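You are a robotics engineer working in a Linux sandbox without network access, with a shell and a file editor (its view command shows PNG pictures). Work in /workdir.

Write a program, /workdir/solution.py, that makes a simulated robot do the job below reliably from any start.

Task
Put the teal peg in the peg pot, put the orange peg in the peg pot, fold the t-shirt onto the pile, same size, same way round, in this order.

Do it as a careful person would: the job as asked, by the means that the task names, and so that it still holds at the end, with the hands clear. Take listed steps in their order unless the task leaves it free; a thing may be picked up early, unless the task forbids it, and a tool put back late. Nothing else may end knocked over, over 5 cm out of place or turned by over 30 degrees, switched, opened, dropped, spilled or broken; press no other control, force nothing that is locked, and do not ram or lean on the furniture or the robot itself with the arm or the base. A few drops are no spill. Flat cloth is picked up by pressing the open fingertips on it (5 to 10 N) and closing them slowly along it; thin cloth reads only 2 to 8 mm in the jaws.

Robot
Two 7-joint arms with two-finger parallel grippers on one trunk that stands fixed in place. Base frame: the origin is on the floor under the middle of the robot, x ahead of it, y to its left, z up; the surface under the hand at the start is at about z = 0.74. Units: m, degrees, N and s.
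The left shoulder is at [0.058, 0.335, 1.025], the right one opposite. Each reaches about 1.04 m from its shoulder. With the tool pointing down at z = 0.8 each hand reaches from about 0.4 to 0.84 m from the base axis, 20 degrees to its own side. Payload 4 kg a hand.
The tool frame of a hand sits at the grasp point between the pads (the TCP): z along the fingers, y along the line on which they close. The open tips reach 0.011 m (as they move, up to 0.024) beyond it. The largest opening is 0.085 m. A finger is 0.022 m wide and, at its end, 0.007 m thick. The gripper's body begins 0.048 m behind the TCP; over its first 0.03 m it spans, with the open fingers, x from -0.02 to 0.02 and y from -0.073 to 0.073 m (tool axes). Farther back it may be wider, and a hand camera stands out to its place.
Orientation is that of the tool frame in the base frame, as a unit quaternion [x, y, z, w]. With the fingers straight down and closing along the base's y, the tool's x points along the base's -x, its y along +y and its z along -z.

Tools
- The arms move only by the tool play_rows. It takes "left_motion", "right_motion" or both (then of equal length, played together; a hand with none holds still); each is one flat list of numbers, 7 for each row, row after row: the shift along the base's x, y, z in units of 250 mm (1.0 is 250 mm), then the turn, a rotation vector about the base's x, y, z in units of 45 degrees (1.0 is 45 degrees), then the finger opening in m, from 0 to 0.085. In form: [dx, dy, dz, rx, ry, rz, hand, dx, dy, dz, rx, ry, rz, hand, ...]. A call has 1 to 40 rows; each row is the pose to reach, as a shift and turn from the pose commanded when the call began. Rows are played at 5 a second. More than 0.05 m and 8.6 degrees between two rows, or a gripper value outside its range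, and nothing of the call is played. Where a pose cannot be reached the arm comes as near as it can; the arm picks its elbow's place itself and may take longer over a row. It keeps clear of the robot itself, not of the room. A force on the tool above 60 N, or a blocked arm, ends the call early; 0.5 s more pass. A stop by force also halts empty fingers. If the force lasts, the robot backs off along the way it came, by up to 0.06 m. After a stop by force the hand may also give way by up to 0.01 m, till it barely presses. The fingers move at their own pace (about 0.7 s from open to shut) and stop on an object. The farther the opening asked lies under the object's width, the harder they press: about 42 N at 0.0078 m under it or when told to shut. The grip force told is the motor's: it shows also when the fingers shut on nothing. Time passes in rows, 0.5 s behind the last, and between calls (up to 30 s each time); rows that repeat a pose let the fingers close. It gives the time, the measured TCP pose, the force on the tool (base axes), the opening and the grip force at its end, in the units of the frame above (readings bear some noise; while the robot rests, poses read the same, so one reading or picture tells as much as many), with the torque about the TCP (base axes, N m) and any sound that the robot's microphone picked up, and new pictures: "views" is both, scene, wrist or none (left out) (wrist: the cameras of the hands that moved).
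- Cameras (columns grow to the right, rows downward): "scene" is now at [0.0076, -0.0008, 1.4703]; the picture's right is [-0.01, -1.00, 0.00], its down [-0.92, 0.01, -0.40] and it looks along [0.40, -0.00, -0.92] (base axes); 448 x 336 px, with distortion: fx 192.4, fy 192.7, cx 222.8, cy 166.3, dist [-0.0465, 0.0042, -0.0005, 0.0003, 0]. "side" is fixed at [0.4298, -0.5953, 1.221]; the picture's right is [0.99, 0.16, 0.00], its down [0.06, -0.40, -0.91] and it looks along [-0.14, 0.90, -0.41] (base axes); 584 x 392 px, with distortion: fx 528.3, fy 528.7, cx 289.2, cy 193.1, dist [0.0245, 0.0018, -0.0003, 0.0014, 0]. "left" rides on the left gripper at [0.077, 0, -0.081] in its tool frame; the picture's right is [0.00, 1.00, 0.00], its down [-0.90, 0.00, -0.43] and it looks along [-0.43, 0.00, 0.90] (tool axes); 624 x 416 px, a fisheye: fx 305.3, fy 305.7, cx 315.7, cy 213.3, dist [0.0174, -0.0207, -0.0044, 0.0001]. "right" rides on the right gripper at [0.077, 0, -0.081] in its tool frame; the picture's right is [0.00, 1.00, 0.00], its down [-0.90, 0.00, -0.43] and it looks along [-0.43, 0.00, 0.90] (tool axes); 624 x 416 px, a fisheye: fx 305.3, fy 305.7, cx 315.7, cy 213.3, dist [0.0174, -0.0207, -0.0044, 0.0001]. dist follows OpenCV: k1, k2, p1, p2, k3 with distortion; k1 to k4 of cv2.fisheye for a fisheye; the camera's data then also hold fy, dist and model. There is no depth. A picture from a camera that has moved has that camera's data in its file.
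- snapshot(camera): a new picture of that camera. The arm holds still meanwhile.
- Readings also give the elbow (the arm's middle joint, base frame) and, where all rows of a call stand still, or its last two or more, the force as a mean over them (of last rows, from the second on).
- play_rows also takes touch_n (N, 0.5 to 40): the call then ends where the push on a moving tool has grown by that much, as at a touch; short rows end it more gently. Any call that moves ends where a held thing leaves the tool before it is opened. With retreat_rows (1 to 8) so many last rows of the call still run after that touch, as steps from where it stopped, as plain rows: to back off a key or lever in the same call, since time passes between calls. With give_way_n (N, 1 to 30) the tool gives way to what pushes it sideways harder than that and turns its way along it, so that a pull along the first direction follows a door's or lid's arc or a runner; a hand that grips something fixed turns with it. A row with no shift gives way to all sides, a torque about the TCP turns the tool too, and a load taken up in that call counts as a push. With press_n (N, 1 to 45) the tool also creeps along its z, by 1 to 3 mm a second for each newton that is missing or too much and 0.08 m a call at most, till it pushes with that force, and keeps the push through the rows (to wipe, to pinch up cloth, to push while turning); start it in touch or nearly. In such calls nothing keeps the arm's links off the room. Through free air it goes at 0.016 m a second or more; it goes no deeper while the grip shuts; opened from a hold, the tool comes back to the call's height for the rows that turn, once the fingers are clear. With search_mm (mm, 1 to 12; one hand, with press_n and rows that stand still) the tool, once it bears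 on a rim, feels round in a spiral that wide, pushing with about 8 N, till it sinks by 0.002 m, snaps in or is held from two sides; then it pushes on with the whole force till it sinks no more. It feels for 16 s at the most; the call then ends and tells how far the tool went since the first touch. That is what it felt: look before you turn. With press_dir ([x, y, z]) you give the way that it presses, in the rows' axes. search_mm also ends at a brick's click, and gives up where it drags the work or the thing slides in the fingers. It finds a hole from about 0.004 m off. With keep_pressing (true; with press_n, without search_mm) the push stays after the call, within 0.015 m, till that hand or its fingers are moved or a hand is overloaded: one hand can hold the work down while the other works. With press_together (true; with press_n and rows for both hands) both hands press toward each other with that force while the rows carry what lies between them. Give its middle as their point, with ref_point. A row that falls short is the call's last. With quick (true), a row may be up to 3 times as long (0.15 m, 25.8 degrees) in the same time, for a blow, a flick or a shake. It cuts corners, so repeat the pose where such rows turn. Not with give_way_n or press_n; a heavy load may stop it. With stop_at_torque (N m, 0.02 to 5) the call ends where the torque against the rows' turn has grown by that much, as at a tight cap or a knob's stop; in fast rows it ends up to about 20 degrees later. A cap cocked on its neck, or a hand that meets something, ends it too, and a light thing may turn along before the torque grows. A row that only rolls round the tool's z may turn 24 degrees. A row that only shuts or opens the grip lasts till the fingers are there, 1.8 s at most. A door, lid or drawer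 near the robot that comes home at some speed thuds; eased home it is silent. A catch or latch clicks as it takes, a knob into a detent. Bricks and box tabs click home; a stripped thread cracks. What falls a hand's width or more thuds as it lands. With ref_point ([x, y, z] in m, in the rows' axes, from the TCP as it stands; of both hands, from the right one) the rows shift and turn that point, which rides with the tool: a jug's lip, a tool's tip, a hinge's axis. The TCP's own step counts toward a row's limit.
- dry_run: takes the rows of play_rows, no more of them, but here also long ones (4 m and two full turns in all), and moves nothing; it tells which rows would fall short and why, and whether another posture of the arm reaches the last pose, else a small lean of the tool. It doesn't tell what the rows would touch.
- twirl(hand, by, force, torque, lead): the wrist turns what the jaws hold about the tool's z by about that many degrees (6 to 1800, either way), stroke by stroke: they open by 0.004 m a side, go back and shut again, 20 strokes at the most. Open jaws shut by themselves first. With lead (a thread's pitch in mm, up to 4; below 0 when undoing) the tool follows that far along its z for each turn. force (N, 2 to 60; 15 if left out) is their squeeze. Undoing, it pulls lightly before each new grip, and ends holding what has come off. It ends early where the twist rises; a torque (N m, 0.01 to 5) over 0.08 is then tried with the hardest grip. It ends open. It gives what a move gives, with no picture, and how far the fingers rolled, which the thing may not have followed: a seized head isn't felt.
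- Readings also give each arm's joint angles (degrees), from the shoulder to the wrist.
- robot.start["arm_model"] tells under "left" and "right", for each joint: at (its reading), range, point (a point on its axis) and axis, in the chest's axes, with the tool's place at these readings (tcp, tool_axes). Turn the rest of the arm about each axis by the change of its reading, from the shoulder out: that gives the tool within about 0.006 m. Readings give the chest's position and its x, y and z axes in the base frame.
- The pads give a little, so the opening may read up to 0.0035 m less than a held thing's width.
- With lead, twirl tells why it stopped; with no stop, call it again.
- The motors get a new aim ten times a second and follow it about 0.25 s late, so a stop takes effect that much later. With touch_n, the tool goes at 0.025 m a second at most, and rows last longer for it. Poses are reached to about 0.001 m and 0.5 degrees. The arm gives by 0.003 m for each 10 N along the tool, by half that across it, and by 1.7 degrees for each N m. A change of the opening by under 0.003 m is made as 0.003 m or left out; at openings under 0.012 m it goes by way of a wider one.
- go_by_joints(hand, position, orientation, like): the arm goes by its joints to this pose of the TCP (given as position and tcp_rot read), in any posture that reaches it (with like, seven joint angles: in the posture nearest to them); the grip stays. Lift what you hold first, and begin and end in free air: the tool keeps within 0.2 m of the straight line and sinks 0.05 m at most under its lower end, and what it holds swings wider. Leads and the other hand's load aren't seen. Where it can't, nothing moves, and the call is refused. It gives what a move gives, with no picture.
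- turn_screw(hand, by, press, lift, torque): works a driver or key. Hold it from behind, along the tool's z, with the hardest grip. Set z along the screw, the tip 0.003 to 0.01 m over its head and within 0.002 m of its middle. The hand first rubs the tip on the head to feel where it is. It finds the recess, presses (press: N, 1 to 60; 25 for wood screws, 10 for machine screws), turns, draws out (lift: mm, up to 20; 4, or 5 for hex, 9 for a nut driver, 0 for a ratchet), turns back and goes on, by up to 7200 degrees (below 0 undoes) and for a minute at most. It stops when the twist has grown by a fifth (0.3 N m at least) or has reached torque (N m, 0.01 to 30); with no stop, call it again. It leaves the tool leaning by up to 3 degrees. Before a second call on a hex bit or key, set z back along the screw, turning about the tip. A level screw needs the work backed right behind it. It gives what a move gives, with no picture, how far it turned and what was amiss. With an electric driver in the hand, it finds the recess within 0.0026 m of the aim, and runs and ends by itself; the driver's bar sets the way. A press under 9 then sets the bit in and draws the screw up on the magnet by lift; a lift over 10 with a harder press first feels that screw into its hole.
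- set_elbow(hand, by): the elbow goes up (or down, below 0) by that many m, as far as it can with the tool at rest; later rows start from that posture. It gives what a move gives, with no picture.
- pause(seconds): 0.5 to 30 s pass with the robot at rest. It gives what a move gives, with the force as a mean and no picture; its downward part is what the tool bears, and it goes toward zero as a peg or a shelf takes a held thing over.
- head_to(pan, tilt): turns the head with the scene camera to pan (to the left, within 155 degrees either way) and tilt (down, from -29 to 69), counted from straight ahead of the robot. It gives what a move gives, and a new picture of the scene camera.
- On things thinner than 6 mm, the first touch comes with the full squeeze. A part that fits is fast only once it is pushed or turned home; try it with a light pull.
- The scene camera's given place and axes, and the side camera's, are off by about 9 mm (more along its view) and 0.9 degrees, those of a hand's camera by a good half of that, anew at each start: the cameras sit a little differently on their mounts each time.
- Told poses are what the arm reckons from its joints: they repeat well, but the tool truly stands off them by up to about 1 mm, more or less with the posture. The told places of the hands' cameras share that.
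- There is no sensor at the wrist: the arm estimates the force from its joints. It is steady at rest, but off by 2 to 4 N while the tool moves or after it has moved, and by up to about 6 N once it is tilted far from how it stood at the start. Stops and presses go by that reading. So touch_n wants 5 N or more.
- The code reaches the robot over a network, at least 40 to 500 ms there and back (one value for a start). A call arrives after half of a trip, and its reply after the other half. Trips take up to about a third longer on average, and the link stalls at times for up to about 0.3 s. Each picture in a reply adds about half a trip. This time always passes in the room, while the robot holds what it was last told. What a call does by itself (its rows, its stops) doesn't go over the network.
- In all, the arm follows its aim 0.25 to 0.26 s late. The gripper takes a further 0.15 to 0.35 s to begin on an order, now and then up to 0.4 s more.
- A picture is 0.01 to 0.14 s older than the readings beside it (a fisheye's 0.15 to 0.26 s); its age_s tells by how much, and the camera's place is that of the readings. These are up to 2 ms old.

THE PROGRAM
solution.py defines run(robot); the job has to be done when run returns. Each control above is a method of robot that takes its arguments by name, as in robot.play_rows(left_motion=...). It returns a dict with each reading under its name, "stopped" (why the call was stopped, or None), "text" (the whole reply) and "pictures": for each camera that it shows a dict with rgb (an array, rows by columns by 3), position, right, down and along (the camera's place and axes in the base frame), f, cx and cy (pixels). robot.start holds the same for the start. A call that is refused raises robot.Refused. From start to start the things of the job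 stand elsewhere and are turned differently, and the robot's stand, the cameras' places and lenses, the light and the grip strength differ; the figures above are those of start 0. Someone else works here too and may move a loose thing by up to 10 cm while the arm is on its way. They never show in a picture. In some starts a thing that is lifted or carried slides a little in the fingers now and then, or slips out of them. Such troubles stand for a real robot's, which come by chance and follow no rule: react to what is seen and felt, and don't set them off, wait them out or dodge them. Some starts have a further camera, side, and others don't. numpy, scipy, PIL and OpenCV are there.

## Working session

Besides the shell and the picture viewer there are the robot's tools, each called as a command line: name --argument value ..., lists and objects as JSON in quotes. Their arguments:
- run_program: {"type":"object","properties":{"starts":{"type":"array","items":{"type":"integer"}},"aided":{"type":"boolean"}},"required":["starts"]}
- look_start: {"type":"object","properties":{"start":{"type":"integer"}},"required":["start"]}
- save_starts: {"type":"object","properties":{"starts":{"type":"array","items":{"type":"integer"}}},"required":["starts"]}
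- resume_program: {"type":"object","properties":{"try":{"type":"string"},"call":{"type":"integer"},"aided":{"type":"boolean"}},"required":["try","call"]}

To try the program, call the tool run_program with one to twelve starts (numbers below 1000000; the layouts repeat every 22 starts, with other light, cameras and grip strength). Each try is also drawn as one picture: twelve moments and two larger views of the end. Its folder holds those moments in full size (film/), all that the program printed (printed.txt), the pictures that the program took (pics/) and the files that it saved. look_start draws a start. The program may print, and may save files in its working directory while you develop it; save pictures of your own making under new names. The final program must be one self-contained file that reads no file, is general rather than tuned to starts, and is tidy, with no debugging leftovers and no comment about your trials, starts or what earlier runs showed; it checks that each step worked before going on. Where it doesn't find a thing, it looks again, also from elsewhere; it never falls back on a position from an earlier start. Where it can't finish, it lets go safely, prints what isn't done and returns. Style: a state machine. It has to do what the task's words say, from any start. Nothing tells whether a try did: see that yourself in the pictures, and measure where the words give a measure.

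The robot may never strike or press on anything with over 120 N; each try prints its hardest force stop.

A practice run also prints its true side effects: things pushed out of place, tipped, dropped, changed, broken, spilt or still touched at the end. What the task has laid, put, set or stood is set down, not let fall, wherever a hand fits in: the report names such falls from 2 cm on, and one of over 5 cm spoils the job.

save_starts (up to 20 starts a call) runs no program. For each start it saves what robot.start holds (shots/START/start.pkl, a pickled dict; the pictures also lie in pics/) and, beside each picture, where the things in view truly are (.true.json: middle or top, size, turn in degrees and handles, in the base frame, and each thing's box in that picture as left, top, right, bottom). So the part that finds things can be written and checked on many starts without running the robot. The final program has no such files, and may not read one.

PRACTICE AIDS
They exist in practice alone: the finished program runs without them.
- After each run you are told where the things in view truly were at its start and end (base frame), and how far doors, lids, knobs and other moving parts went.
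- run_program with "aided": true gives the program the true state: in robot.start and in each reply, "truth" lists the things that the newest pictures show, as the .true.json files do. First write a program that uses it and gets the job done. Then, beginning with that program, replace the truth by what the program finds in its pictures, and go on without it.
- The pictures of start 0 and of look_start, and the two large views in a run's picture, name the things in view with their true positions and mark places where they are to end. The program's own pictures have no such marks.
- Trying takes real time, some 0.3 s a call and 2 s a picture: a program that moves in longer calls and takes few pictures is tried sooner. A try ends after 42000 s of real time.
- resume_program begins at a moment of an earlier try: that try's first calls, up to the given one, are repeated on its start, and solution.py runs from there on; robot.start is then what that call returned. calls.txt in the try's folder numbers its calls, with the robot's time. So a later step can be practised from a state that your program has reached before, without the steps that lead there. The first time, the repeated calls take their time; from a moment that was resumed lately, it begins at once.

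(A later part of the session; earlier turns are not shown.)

View /workdir/tmp/m1.png

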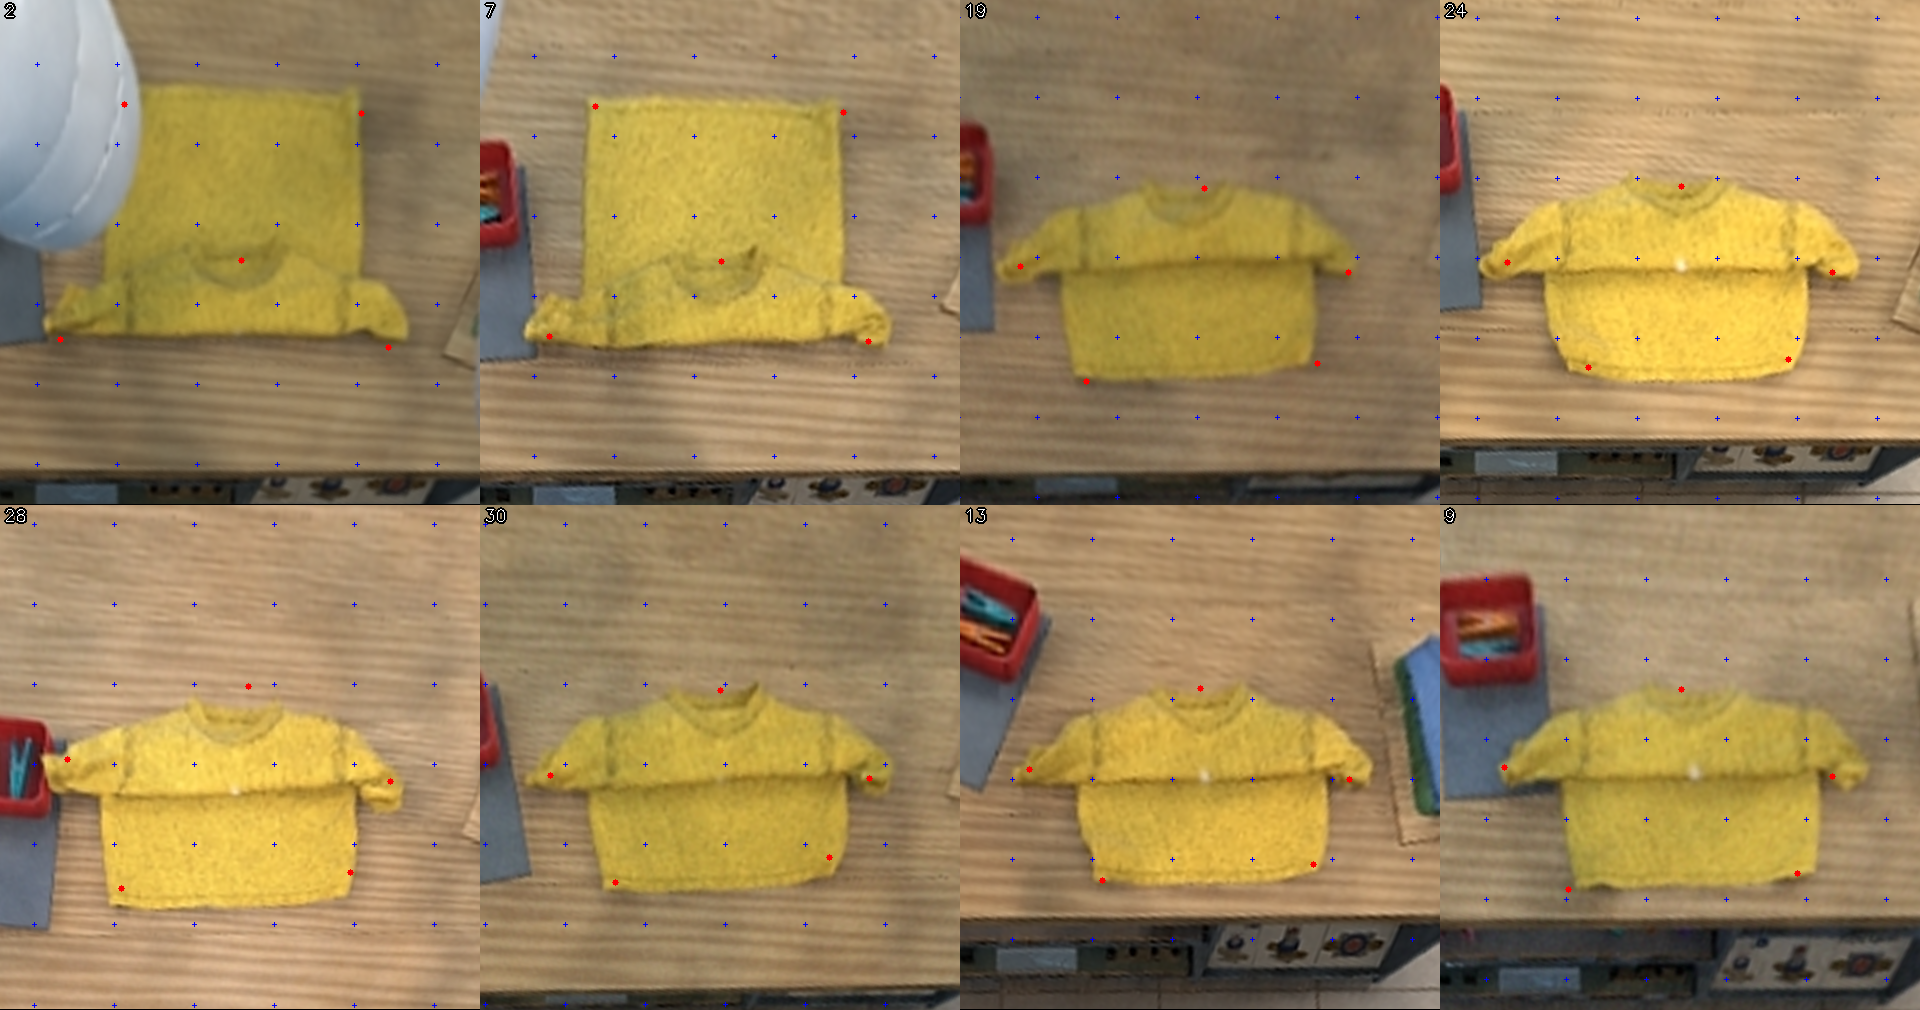

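View /workdir/tmp/m2.png

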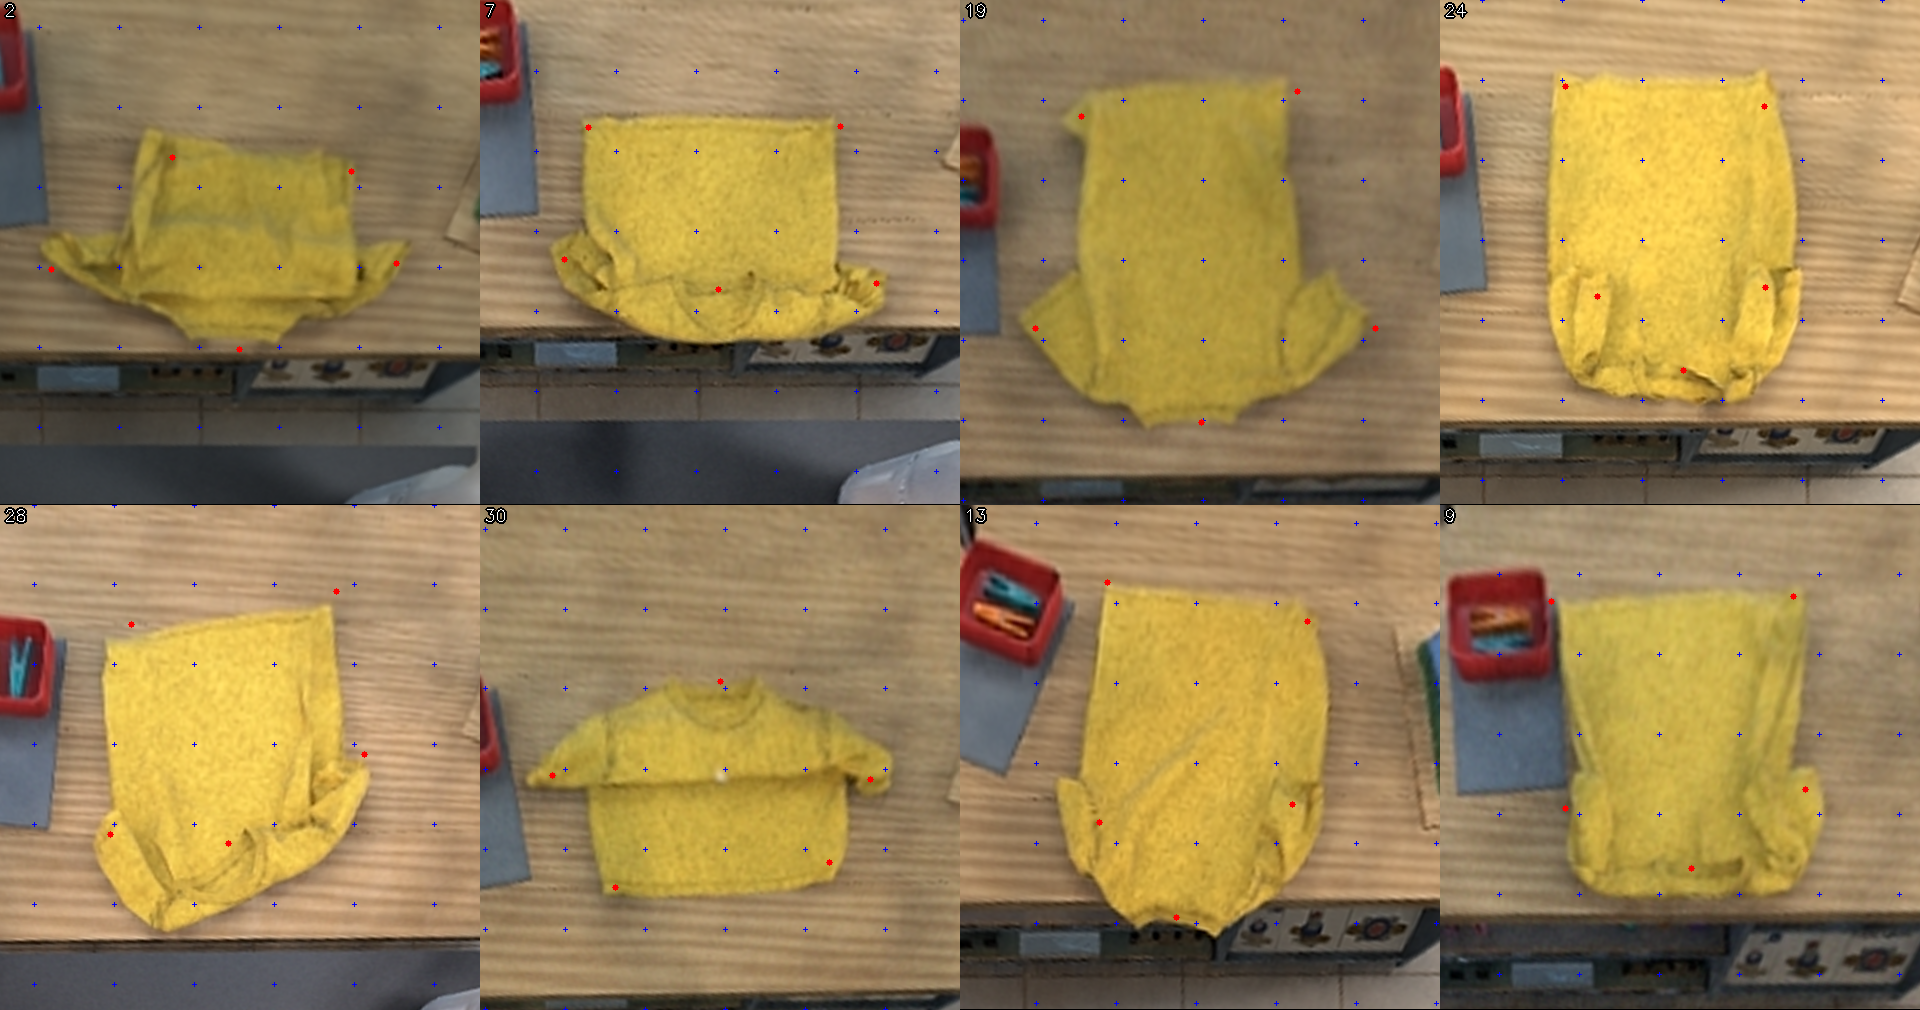

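```bash
cd /workdir && ls -la . src dev && cat src/00_head.py src/10_motion.py
```

```text
.:
total 52
drwxr-xr-x  9 agent agent  4096 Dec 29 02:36 .
drwxr-xr-x 22 root  root   4096 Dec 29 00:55 ..
drwxr-xr-x  2 agent agent  4096 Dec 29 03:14 dev
drwxr-xr-x  2 agent agent  4096 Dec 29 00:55 pics
drwxr-xr-x 20 agent agent  4096 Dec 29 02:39 runs
drwxr-xr-x 42 agent agent  4096 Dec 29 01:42 shots
-rw-r--r--  1 agent agent 14851 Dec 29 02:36 solution.py
drwxr-xr-x  2 agent agent  4096 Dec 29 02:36 src
drwxr-xr-x  3 agent agent  4096 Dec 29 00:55 start0
drwxr-xr-x 14 agent agent  4096 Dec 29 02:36 tmp

dev:
total 60
drwxr-xr-x 2 agent agent 4096 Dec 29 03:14 .
drwxr-xr-x 9 agent agent 4096 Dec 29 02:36 ..
-rw-r--r-- 1 agent agent 4932 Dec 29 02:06 base.py
-rw-r--r-- 1 agent agent 1222 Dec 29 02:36 dbg.py
-rw-r--r-- 1 agent agent  742 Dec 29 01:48 e1.py
-rw-r--r-- 1 agent agent 1787 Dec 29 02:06 e2.py
-rw-r--r-- 1 agent agent 6836 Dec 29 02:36 e3.py
-rw-r--r-- 1 agent agent 1722 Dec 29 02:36 fake.py
-rw-r--r-- 1 agent agent 1013 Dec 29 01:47 mont.py
-rw-r--r-- 1 agent agent 1259 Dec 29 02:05 v1.py
-rw-r--r-- 1 agent agent 1190 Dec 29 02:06 v2.py
-rw-r--r-- 1 agent agent  840 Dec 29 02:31 v3.py
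-rw-r--r-- 1 agent agent  751 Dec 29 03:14 vw.py

src:
total 20
drwxr-xr-x 2 agent agent 4096 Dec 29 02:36 .
drwxr-xr-x 9 agent agent 4096 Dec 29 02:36 ..
-rw-r--r-- 1 agent agent  176 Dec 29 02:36 00_head.py
-rw-r--r-- 1 agent agent 6617 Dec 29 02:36 10_motion.py
import math
from dataclasses import dataclass, replace

import cv2
import numpy as np
from scipy import ndimage, optimize
from scipy.spatial.transform import Rotation as Rot


# ---------------------------------------------------------------- motion

HANDS = ("left", "right")
SIDE = {"left": 1.0, "right": -1.0}
UPPER_ARM, FOREARM, HAND_LENGTH = 0.4207, 0.3144, 0.3095
WRIST_REACH = 0.712
OPEN = 0.085
UP = np.array([0.0, 0.0, 1.0])


def unit(degrees):
    return np.array([math.cos(math.radians(degrees)), math.sin(math.radians(degrees))])


def heading(v):
    return math.degrees(math.atan2(v[1], v[0]))


def wrap(angle, period=360.0):
    return (angle + period / 2) % period - period / 2


def at(xy, z):
    return np.array([xy[0], xy[1], z], float)


def tip_reach(opening):
    """How far the fingertips stand out beyond the TCP; the fingers swing on links."""
    return math.sqrt(0.0575 ** 2 - (opening / 2 - 0.0055) ** 2) - 0.033


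@dataclass(frozen=True, eq=False)
class Pose:
    """A tool pose. The fingers point down, then lean by |lean| degrees toward `lean`.

    yaw turns the tool about the vertical: the camera sits toward yaw + 180 degrees
    and the jaws close along yaw + 90 degrees. It is not wrapped, as the wrist isn't endless.
    """
    pos: np.ndarray
    yaw: float
    lean: np.ndarray
    grip: float

    @property
    def rot(self):
        tilt = Rot.from_rotvec([self.lean[1], -self.lean[0], 0.0], degrees=True)
        return tilt * Rot.from_euler("z", self.yaw, degrees=True) * Rot.from_quat([0, 1, 0, 0])

    @property
    def fingers(self):
        return self.rot.apply(UP)

    def but(self, **changes):
        return replace(self, **changes)

    def moved(self, shift):
        return replace(self, pos=self.pos + shift)

    def toward(self, other, t):
        return Pose(self.pos + (other.pos - self.pos) * t, self.yaw + (other.yaw - self.yaw) * t,
                    self.lean + (other.lean - self.lean) * t, self.grip + (other.grip - self.grip) * t)


class Arms:
    """Moves the hands through poses and keeps track of what they were told."""

    def __init__(self, robot):
        self.robot = robot
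        self.reading = robot.start
        chest = np.array(robot.start["chest position"])
        self.shoulder, self.pose = {}, {}
        for hand in HANDS:
            model = robot.start["arm_model"][hand]
            self.shoulder[hand] = chest + model["point"][1]
            pos = np.array(self.reading[hand + "_position"])
            roll = self.reading[hand + "_joint angles"][6]
            sense = math.copysign(1.0, np.dot(model["axis"][6], np.array(model["tool_axes"])[2]))
            yaw = heading(pos - self.shoulder[hand]) + 180 - sense * roll
            self.pose[hand] = Pose(pos, yaw, np.zeros(2), min(OPEN, self.reading[hand + "_gripper_width"]))
            self.adopt(hand)

    def measured(self, hand):
        rot = Rot.from_quat(self.reading[hand + "_tcp_rot"])
        fingers = rot.apply(UP)
        lean = unit(heading(fingers)) * math.degrees(math.acos(np.clip(-fingers[2], -1, 1)))
        upright = Rot.from_rotvec([-lean[1], lean[0], 0.0], degrees=True) * rot
        told = self.pose[hand]
        yaw = told.yaw + wrap(heading(upright.apply([-1, 0, 0])) - told.yaw)
        return Pose(np.array(self.reading[hand + "_position"]), yaw, lean, told.grip)

    def adopt(self, hand):
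        self.pose[hand] = self.measured(hand)

    def width(self, hand):
        return self.reading[hand + "_gripper_width"]

    def force(self, hand):
        return np.array(self.reading[hand + "_wrist_force"])

    def bearing(self, hand, pos):
        return heading(np.asarray(pos)[:2] - self.shoulder[hand][:2])

    def reaches(self, hand, pose):
        """Whether the wrist is within the arm's span and need not bend past its stop."""
        wrist = pose.pos - HAND_LENGTH * pose.fingers - self.shoulder[hand]
        span = np.linalg.norm(wrist)
        if not 0.27 < span <= WRIST_REACH:
            return False
        crook = math.acos((FOREARM ** 2 + span ** 2 - UPPER_ARM ** 2) / (2 * FOREARM * span))
        slope = math.asin(wrist[2] / span) - crook
        forearm = at(unit(heading(wrist)) * math.cos(slope), math.sin(slope))
        return forearm @ pose.fingers > math.cos(math.radians(100))

    def in_air(self, hand, pos, yaw, grip, lean=(0.0, 0.0)):
        """The pose at pos, leaning away from the shoulder as far as the reach asks."""
        out = unit(self.bearing(hand, pos))
        for extra in range(0, 90, 2):
            pose = Pose(np.array(pos, float), yaw, np.array(lean, float) + out * extra, grip)
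            if self.reaches(hand, pose):
                return pose
        return pose.but(lean=np.array(lean, float) + out * 70)

    def rows_between(self, a, b, step):
        turn = np.linalg.norm(b.lean - a.lean)
        spin = abs(b.yaw - a.yaw)
        shift = np.linalg.norm(b.pos - a.pos)
        if shift < 1e-6 and turn < 1e-6:
            return max(1, math.ceil(spin / 22))
        return max(1, math.ceil(shift / step), math.ceil((turn + spin) / 8.2))

    def move(self, *stations, step=0.045, **options):
        """Goes through stations ({hand: Pose}, optionally with "step" or "rows") in one go."""
        hands = [h for h in HANDS if any(h in s for s in stations)]
        now = {h: self.pose[h] for h in hands}
        path = []
        for station in stations:
            goal = {h: station.get(h, now[h]) for h in hands}
            count = max([self.rows_between(now[h], goal[h], station.get("step", step)) for h in hands]
                        + [station.get("rows", 1)])
            path += [{h: now[h].toward(goal[h], k / count) for h in hands} for k in range(1, count + 1)]
            now = goal
        views = options.pop("views", None)
        while path:
            part, path = path[:40], path[40:]
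            self.play(part, **options, **({"views": views} if views and not path else {}))
            if self.reading["stopped"]:
                break
        return self.reading

    def play(self, path, **options):
        for hand in path[0]:
            origin, rows = self.pose[hand], []
            back = origin.rot.inv()
            for station in path:
                pose = station[hand]
                rows += [*((pose.pos - origin.pos) / 0.25), *((pose.rot * back).as_rotvec(degrees=True) / 45),
                         min(max(pose.grip, 0.0), OPEN)]
            options[hand + "_motion"] = [round(float(v), 6) for v in rows]
        self.reading = self.robot.play_rows(**options)
        for hand, pose in path[-1].items():
            self.pose[hand] = pose
            if self.reading["stopped"] or "press_n" in options or hand + " hand out of reach" in self.reading["text"]:
                self.adopt(hand)
```

```bash
cd /workdir && cat dev/dbg.py dev/e3.py dev/fake.py dev/base.py dev/vw.py dev/mont.py
```

```text
import time, os, re, sys, pickle
T0 = time.time()
def start_no():
    return int(re.search(r"start(\d+)", os.getcwd()).group(1))
def thing(r, name):
    for t in r.get("truth", []) or []:
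        if name in t["name"] and 'top' not in t: return t
def heap_frame(s):
    c = np.array(s['centre']); d = np.array(s['own_corners'][3]) - s['own_corners'][2]
    a = np.degrees(np.arctan2(d[1], d[0])) - 95.8
    R = Rot.from_euler('z', a, degrees=True)
    return (lambda x, y, z: np.array([c[0], c[1], 0]) + R.apply([x, y, z])), a
NOTE = [0]
def note(r, tag):
    s = thing(r, 'yellow')
    if 'time_s' in r:
        print(f"[+{time.time()-T0:.0f}] {tag} t", r["time_s"], "stop", r["stopped"], *[f"| {h[0]} {r[h+'_position']} F{r[h+'_wrist_force']} w{r[h+'_gripper_width']} g{r[h+'_grasp_force']}" for h in HANDS])
    for l in r['text'].split('\n'):
        if 'reach' in l or 'sound' in l or 'short' in l or 'clear' in l: print('     !', l)
    if s and r.get('pictures'): print('      own', s['own_corners'], 'neck', s['neck'], 'open', s['lies_open'], 'top', s['top_z'])
    if r.get('pictures'):
        NOTE[0] += 1
        pickle.dump(r, open(f'r{NOTE[0]:02d}_{tag.replace(" ","_")}.pkl', 'wb'))
    sys.stdout.flush()
LAY = {0: (0.20, -0.06), 2: (0.29, -0.15), 6: (0.18, -0.05), 7: (0.28, -0.13), 8: (0.23, -0.09), 19: (0.23, -0.10), 13: (0.33, -0.13), 9: (0.38, -0.14)}
VAR = {  # mode, shoulder closing, opening, inset, preload
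 2: ('down', 'x', 0.04, 0.015, -0.001), 6: ('down', 'x', 0.04, 0.012, 0.002), 7: ('down', 'y', 0.04, 0.015, -0.001), 8: ('down', 'x', 0.03, 0.008, -0.003),
 19: ('up', 'x', 0.04, 0.015, 0.001), 0: ('up', 'x', 0.05, 0.02, 0.001), 24: ('up', 'y', 0.04, 0.015, 0.001), 28: ('up', 'y', 0.03, 0.015, 0.001),
 29: ('up', 'x', 0.03, 0.015, 0.001), 30: ('up', 'x', 0.04, 0.006, 0.001), 13: ('up', 'y', 0.04, 0.015, 0.002), 9: ('up', 'y', 0.04, 0.015, 0.001)}
def run(robot):
    A = Arms(robot); n = start_no(); front, yc = LAY[n % 22]; mode, cl, w2, inset, pre = VAR[n]
    Z2 = np.zeros(2)
    S = robot.start; note(S, 'start'); print({h: A.pose[h].yaw for h in HANDS})
    F, a = heap_frame(thing(S, 'yellow')); c = F(0, 0, 0)
    pot = thing(S, 'peg pot'); pc = np.array(pot['centre'])
    def both(f): return {h: f(h) for h in HANDS}
    # survey
    r = A.move(both(lambda h: A.in_air(h, [0.42, SIDE[h] * 0.25 + yc * .5, 1.06], A.pose[h].yaw, OPEN)))
    r = A.move(both(lambda h: A.pose[h].but(yaw=180 + 90 * np.sign(A.pose[h].yaw - 180))), views='wrist'); note(r, 'sv1')
    r = A.move(both(lambda h: A.pose[h].but(yaw=180)), views='wrist'); note(r, 'sv2')
    r = A.move({'left': A.in_air('left', [pc[0] - 0.08, pc[1], 1.0], 180, OPEN, (15, 0)), 'right': A.in_air('right', [c[0] - 0.03, c[1] - 0.02, 1.02], 180, OPEN, (15, 0))}, views='wrist'); note(r, 'sv3')
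    r = A.move({'left': A.in_air('left', [0.35, 0.5, 1.05], 180, OPEN), 'right': A.in_air('right', [c[0] - 0.0, yc - 0.38, 1.02], 180, OPEN, (15, 0))}, views='wrist'); note(r, 'sv4')
    r = A.move({'right': A.in_air('right', [0.35, -0.55, 1.05], 180, OPEN)}); note(r, 'park')
    r = robot.head_to(pan=heading(c), tilt=55); note(r, 'head'); print(r['left_joint angles'], r['right_joint angles'])
    if n in (2, 6):
        for dz in (0, 0.0005, 0.001, 0.002, 0.005):
            p = A.pose['left']; t = A.reading['time_s']
            r = A.play([{'left': p.moved(UP * dz * k).but(grip=OPEN - 0.02 * k)} for k in (1, 2, 3)]); r = A.reading; print('grip test', dz, r['time_s'] - t, r['left_gripper_width']); t = r['time_s']
            r = A.move({'left': p}); print('   back', r['time_s'] - t, r['left_gripper_width'])
        p = A.pose['left']
        for g in (0.04, 0.0, 0.0, 0.04, OPEN):
            t = r['time_s']; r = A.move({'left': p.but(grip=g)}); print('single', g, r['time_s'] - t, r['left_gripper_width'])
    # pegs
    for k, name in enumerate(('teal', 'orange')):
        h = 'left'; t = thing(S, name); p = np.array(t['centre'])
        mid = 180 + A.bearing(h, p); yaw = mid + wrap(t['yaw'] - mid, 180)
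        g = Pose(at(p, max(p[2] - 0.005, 0.743) + 0.024), yaw, Z2, 0.045)
        r = A.move({h: g.moved(UP * 0.12)}, views='wrist'); note(r, name + ' above')
        r = A.move({h: g, 'step': 0.03}, {h: g.but(grip=0.0)}); note(r, 'peg grip')
        ya = pot['yaw'] + (0 if n % 2 else 90); mid = 180 + A.bearing(h, pc); yaw = mid + wrap(ya - mid, 180)
        q = Pose(at(pc[:2] + unit(yaw + 90) * (0.015 if n % 2 else 0.02) * (1 - 2 * k), 0.75 + 0.024 + 0.008), yaw, Z2, 0.0)
        r = A.move({h: A.pose[h].moved(UP * 0.1)}, {h: q.moved(UP * 0.08)}, views='wrist'); note(r, name + ' over pot')
        r = A.move({h: q.moved(UP * 0.03)}); r = A.move({h: q}, touch_n=8); note(r, 'in pot')
        wd = A.width(h) + 0.009
        r = A.move({h: A.pose[h].but(grip=wd)}, {h: A.pose[h].but(grip=wd).moved(UP * 0.1)}, views='wrist'); note(r, name + ' left')
    # sleeves
    w = 0.04
    def pinch(P, w, pre, tag):
        G = {h: Pose(at(P[h][0], 0.74 + 0.002 + tip_reach(w) - pre), P[h][1], Z2, w) for h in HANDS}
        for h in HANDS:
            lean = 0
            while not A.reaches(h, G[h]) and lean < 40:
                lean += 2; d = unit(G[h].yaw); d = d * np.sign(d @ unit(A.bearing(h, G[h].pos)))
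                G[h] = G[h].but(lean=d * lean); G[h] = G[h].but(pos=at(P[h][0], 0.742 - pre + 0.011 * math.sin(math.radians(lean))) - G[h].fingers * tip_reach(w))
        r = A.move(both(lambda h: G[h].moved(UP * 0.14)), views='wrist'); note(r, tag + ' above')
        r = A.move(both(lambda h: G[h].moved(UP * 0.015)), both(lambda h: G[h]), both(lambda h: G[h].but(grip=0.0))); note(r, tag + ' shut')
    r = A.move({'left': A.pose['left'].moved(UP * 0.08)})
    pinch({'left': (F(-0.008, 0.095, 0), a + 20 + 270), 'right': (F(0.038, -0.092, 0), a + 45 + 90)}, w, 0.0015, 'sleeve')
    def hold(x, z, half, grip=0.0, yaw=None, lean=(0, 0)):
        return both(lambda h: A.in_air(h, [x, yc + SIDE[h] * half, z], (180 + 90 * SIDE[h]) if yaw is None else yaw[h], grip, lean))
    xs = max(front + 0.05, 0.33)
    half = 0.212
    if mode == 'down':
        x1 = xs + 0.11
        r = A.move(hold(x1 + 0.2, 1.1, 0.17), hold(x1 + 0.36, 1.11, half), views='scene'); note(r, 'hang')
        r = A.move(hold(x1 + 0.03, 0.79, half), hold(x1, 0.772, half)); note(r, 'laid')
    else:
        x1 = front + 0.02
        x1 = max(x1, 0.33); x2 = x1 + 0.27
        r = A.move(hold(x1 + 0.05, 1.1, 0.17), hold(x1, 1.11, half), views='scene'); note(r, 'hang')
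        r = A.move(hold(x2, 0.89, half), hold(x2 - 0.01, 0.865, half), hold(x2 - 0.12, 0.772, half), step=0.04); note(r, 'laid')
    r = A.move(both(lambda h: A.pose[h].but(grip=0.04)), both(lambda h: A.pose[h].but(grip=0.04).moved(np.array([0, SIDE[h] * 0.03, 0.06]))),
               both(lambda h: A.in_air(h, [0.55, yc + SIDE[h] * 0.26, 1.0], A.pose[h].yaw, 0.04)), views='both'); note(r, 'lay1')
    s = thing(r, 'yellow'); U = np.array(s['own_corners'][2:])[:, :2]; N = np.array(s['neck'])[:2]
    lat = U[1] - U[0]; lat /= np.linalg.norm(lat); fw = np.array([lat[1], -lat[0]]); b = heading(fw)
    yaw = both(lambda h: b + (180 + 90 * SIDE[h] + 12 * SIDE[h] if cl == 'x' else 180 + 12 * SIDE[h]))
    pinch(both(lambda h: (N + lat * SIDE[h] * 0.10 - fw * inset, yaw[h])), w2, pre, 'shoulder')
    yaw = both(lambda h: 180 + (90 * SIDE[h] if cl == 'x' else 0))
    r = A.move(both(lambda h: A.in_air(h, A.pose[h].pos + [0, 0, 0.2], yaw[h], 0)), hold(xs + 0.35, 1.21, 0.095, yaw=yaw), hold(xs + 0.46, 1.22, 0.095, yaw=yaw), views='both'); note(r, 'hang2')
    r = A.move(hold(xs + 0.24, 1.01, 0.095, yaw=yaw), hold(xs + 0.03, 0.795, 0.095, yaw=yaw), hold(xs, 0.77, 0.095, yaw=yaw)); note(r, 'laid2')
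    r = A.move(both(lambda h: A.pose[h].but(grip=0.045)), both(lambda h: A.pose[h].but(grip=0.045).moved(np.array([-0.02, 0, 0.06]))),
               both(lambda h: A.in_air(h, [xs + 0.12, yc + SIDE[h] * 0.27, 1.05], A.pose[h].yaw, 0.045)), views='both'); note(r, 'lay2')
    r = robot.pause(seconds=1.0); note(r, 'pause')
    r = robot.pause(seconds=1.0); note(r, 'pause')
# kinematic stand-in to catch coding errors and row-limit violations before a slow try
import sys,pickle,json,os,runpy,copy,numpy as np
from scipy.spatial.transform import Rotation as Rot
class Fake:
    class Refused(Exception): pass
    def __init__(s,n):
        s.start=pickle.load(open(f'/workdir/shots/{n}/start.pkl','rb'))
        T=[]
        for c in ('scene','left','right'): T+=json.load(open(f'/workdir/shots/{n}/pics/000_{c}.true.json'))['things']
        s.start['truth']=T; s.r=copy.copy(s.start); s.r['text']=''
    def play_rows(s,**k):
        s.r=copy.copy(s.r);n=0
        for h in('left','right'):
            if h+'_motion' not in k: continue
            R=np.array(k[h+'_motion']).reshape(-1,7);n=len(R);assert 1<=n<=40
            p=np.zeros(3);q=Rot.identity();q0=Rot.from_quat(s.r[h+'_tcp_rot'])
            for row in R:
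                p2=row[:3]*.25;q2=Rot.from_rotvec(row[3:6]*45,degrees=True)
                d=np.linalg.norm(p2-p);a=np.degrees((q2*q.inv()).magnitude())
                assert d<=0.0501 and (a<=8.6 or (d<1e-5 and a<24)),(d,a)
                p,q=p2,q2
            s.r[h+'_position']=list(np.round(s.r[h+'_position']+p,4));s.r[h+'_position']=[float(v) for v in s.r[h+'_position']];s.r[h+'_tcp_rot']=list((q*q0).as_quat());s.r[h+'_gripper_width']=max(R[-1,6],0.004)
        s.r['time_s']=round(s.r['time_s']+0.8+0.2*n,1);s.r['pictures']=s.start['pictures'] if k.get('views') else {}
        return s.r
    def head_to(s,**k): return s.r
    def pause(s,**k): return s.r
if __name__=='__main__':
  for n in sys.argv[1:]:
    os.makedirs(f'/workdir/tmp/start{n}',exist_ok=True);os.chdir(f'/workdir/tmp/start{n}')
    runpy.run_path('/workdir/solution.py')['run'](Fake(int(n)))
import math, time
import numpy as np
import cv2
from scipy.spatial.transform import Rotation as Rot, Slerp

HANDS = ("left", "right")
DOWN = Rot.from_quat([0, 1, 0, 0])


def down(yaw=0.0):
    return Rot.from_euler("z", yaw, degrees=True) * DOWN


class Arms:
    def __init__(self, robot):
        self.robot = robot
        self.last = robot.start
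        self.pos = {h: np.array(robot.start[h + "_position"], float) for h in HANDS}
        self.rot = {h: Rot.from_quat(robot.start[h + "_tcp_rot"]) for h in HANDS}
        self.grip = {h: 0.085 if robot.start[h + "_gripper_width"] > 0.08 else (0.0 if robot.start[h + "_grasp_force"] > 10 else robot.start[h + "_gripper_width"]) for h in HANDS}

    def sync(self, h):
        self.pos[h] = np.array(self.last[h + "_position"], float)
        self.rot[h] = Rot.from_quat(self.last[h + "_tcp_rot"])

    def play(self, paths, **kw):
        """paths: hand -> list of (pos, rot, grip), one per row."""
        n = max(len(p) for p in paths.values())
        paths = {h: list(p) + [p[-1]] * (n - len(p)) for h, p in paths.items()}
        views = kw.pop("views", None)
        for a in range(0, n, 40):
            args = dict(kw)
            if views and a + 40 >= n:
                args["views"] = views
            for h, p in paths.items():
                rows = []
                for pos, rot, g in p[a:a + 40]:
                    rows += list((pos - self.pos[h]) / 0.25) + list((rot * self.rot[h].inv()).as_rotvec(degrees=True) / 45) + [g]
                args[h + "_motion"] = [float(v) for v in rows]
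            r = self.last = self.robot.play_rows(**args)
            for h, p in paths.items():
                self.pos[h], self.rot[h], self.grip[h] = p[min(a + 40, n) - 1]
                err = np.linalg.norm(self.pos[h] - r[h + "_position"])
                if r["stopped"] or "press_n" in kw or err > 0.01:
                    self.sync(h)
            if r["stopped"]:
                break
        return r

    def go(self, step=0.04, turn=7.5, hold=0, rows=1, **kw):
        goals = {h: kw.pop(h) for h in HANDS if h in kw}
        n = rows
        full = {}
        for h, g in goals.items():
            g = list(g) + [None] * (3 - len(g))
            p = self.pos[h] if g[0] is None else np.array(g[0], float)
            R = self.rot[h] if g[1] is None else g[1]
            w = self.grip[h] if g[2] is None else g[2]
            full[h] = (p, R, w)
            n = max(n, math.ceil(np.linalg.norm(p - self.pos[h]) / step), math.ceil(np.degrees((R * self.rot[h].inv()).magnitude()) / turn))
        paths = {}
        for h, (p, R, w) in full.items():
            rv = (R * self.rot[h].inv()).as_rotvec()
            paths[h] = [(self.pos[h] + (p - self.pos[h]) * t, Rot.from_rotvec(rv * t) * self.rot[h], self.grip[h] + (w - self.grip[h]) * t) for t in np.arange(1, n + 1) / n]
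            paths[h] += [paths[h][-1]] * hold
        return self.play(paths, **kw)


def shirt(r):
    for t in r.get("truth", []) or []:
        if "t-shirt" in t["name"] and "folded" not in t["name"]:
            return t


def brief(r, tag=""):
    print(tag, "t", r["time_s"], "stop", r["stopped"], *[f"| {h[0]} {r[h+'_position']} F{r[h+'_wrist_force']} w{r[h+'_gripper_width']} g{r[h+'_grasp_force']}" for h in HANDS])


def project(pic, pts):
    pts = np.asarray(pts, float)
    d = pts - np.asarray(pic["position"])
    x, y, z = d @ np.asarray(pic["right"]), d @ np.asarray(pic["down"]), d @ np.asarray(pic["along"])
    k = pic["dist"]
    if pic["model"] == "fisheye":
        r = np.hypot(x, y) + 1e-12
        t = np.arctan2(r, z)
        s = t * (1 + k[0] * t**2 + k[1] * t**4 + k[2] * t**6 + k[3] * t**8) / r
        u, v = x * s, y * s
    else:
        z = np.maximum(z, 1e-3)
        x, y = x / z, y / z
        r2 = np.minimum(x * x + y * y, 4.0)
        s = 1 + k[0] * r2 + k[1] * r2**2 + k[4] * r2**3
        u = x * s + 2 * k[2] * x * y + k[3] * (r2 + 2 * x * x)
        v = y * s + k[2] * (r2 + 2 * y * y) + 2 * k[3] * x * y
    return np.stack([pic["f"] * u + pic["cx"], pic["fy"] * v + pic["cy"]], -1)


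def start_no():
    import os, re
    return int(re.search(r"start(\d+)", os.getcwd()).group(1))


def heap_frame(s):
    c = np.array(s['centre']); d = np.array(s['own_corners'][3]) - s['own_corners'][2]
    a = np.degrees(np.arctan2(d[1], d[0])) - 95.8
    R = Rot.from_euler('z', a, degrees=True)
    return (lambda x, y, z: np.array([c[0], c[1], 0]) + R.apply([x, y, z])), a


def tip(w):
    return 0.011 + math.sqrt(0.0575**2 - (w / 2 - 0.0055)**2) - 0.044


T0 = time.time()
def note(r, tag):
    s = shirt(r)
    brief(r, f"[{time.strftime('%H:%M:%S')} +{time.time()-T0:.0f}] {tag}")
    for l in r['text'].split('\n'):
        if 'reach' in l or 'sound' in l or 'short' in l: print('     !', l)
    if s: print('      own', s['own_corners'], 'neck', s['neck'], 'open', s['lies_open'], 'top', s['top_z'])
    import sys; sys.stdout.flush()
import sys,json,pickle,glob;sys.path.insert(0,'/workdir/dev')
from base import project
import numpy as np,cv2
from mont import mont
def rd(run,tag):
    f=sorted(glob.glob(f'/workdir/runs/{run}/r*_{tag}.pkl'))
    return pickle.load(open(f[-1],'rb')) if f else None
def om(p,x0,x1,y0,y1,res=0.001,z=0.745,grid=0.1):
    xs=np.arange(x1,x0,-res);ys=np.arange(y1,y0,-res)
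    X,Y=np.meshgrid(xs,ys,indexing='ij')
    uv=project(p,np.stack([X,Y,np.full_like(X,z)],-1)).astype(np.float32)
    im=cv2.remap(np.ascontiguousarray(p['rgb'][...,::-1]),uv[...,0],uv[...,1],cv2.INTER_CUBIC)
    if grid:
      for x in np.arange(0,1.3,grid):
        for y in np.arange(-1,1,grid): cv2.drawMarker(im,(int((y1-y)/res),int((x1-x)/res)),(255,0,0),0,5)
    return im
import sys, cv2, numpy as np
def mont(ims, cols, labels=None, w=None):
    out=[]
    for i,im in enumerate(ims):
        if isinstance(im,str): im=cv2.imread(im)
        if w: im=cv2.resize(im,(w,int(im.shape[0]*w/im.shape[1])),interpolation=cv2.INTER_AREA if w<im.shape[1] else cv2.INTER_CUBIC)
        im=im.copy()
        if labels: cv2.putText(im,str(labels[i]),(4,16),cv2.FONT_HERSHEY_SIMPLEX,0.55,(0,0,0),3);cv2.putText(im,str(labels[i]),(4,16),cv2.FONT_HERSHEY_SIMPLEX,0.55,(255,255,255),1)
        out.append(im)
    H=max(i.shape[0] for i in out);W=max(i.shape[1] for i in out)
    rows=(len(out)+cols-1)//cols
    M=np.zeros((rows*H,cols*W,3),np.uint8)
    for i,im in enumerate(out):
        M[i//cols*H:i//cols*H+im.shape[0],i%cols*W:i%cols*W+im.shape[1]]=im
    return M
if __name__=='__main__':
    o,cols,w=sys.argv[1],int(sys.argv[2]),int(sys.argv[3])
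    fs=sys.argv[4:]
    cv2.imwrite(o,mont(fs,cols,['/'.join(f.split('/')[-3:]).replace('pics/','').replace('.png','') for f in fs],w or None))
```

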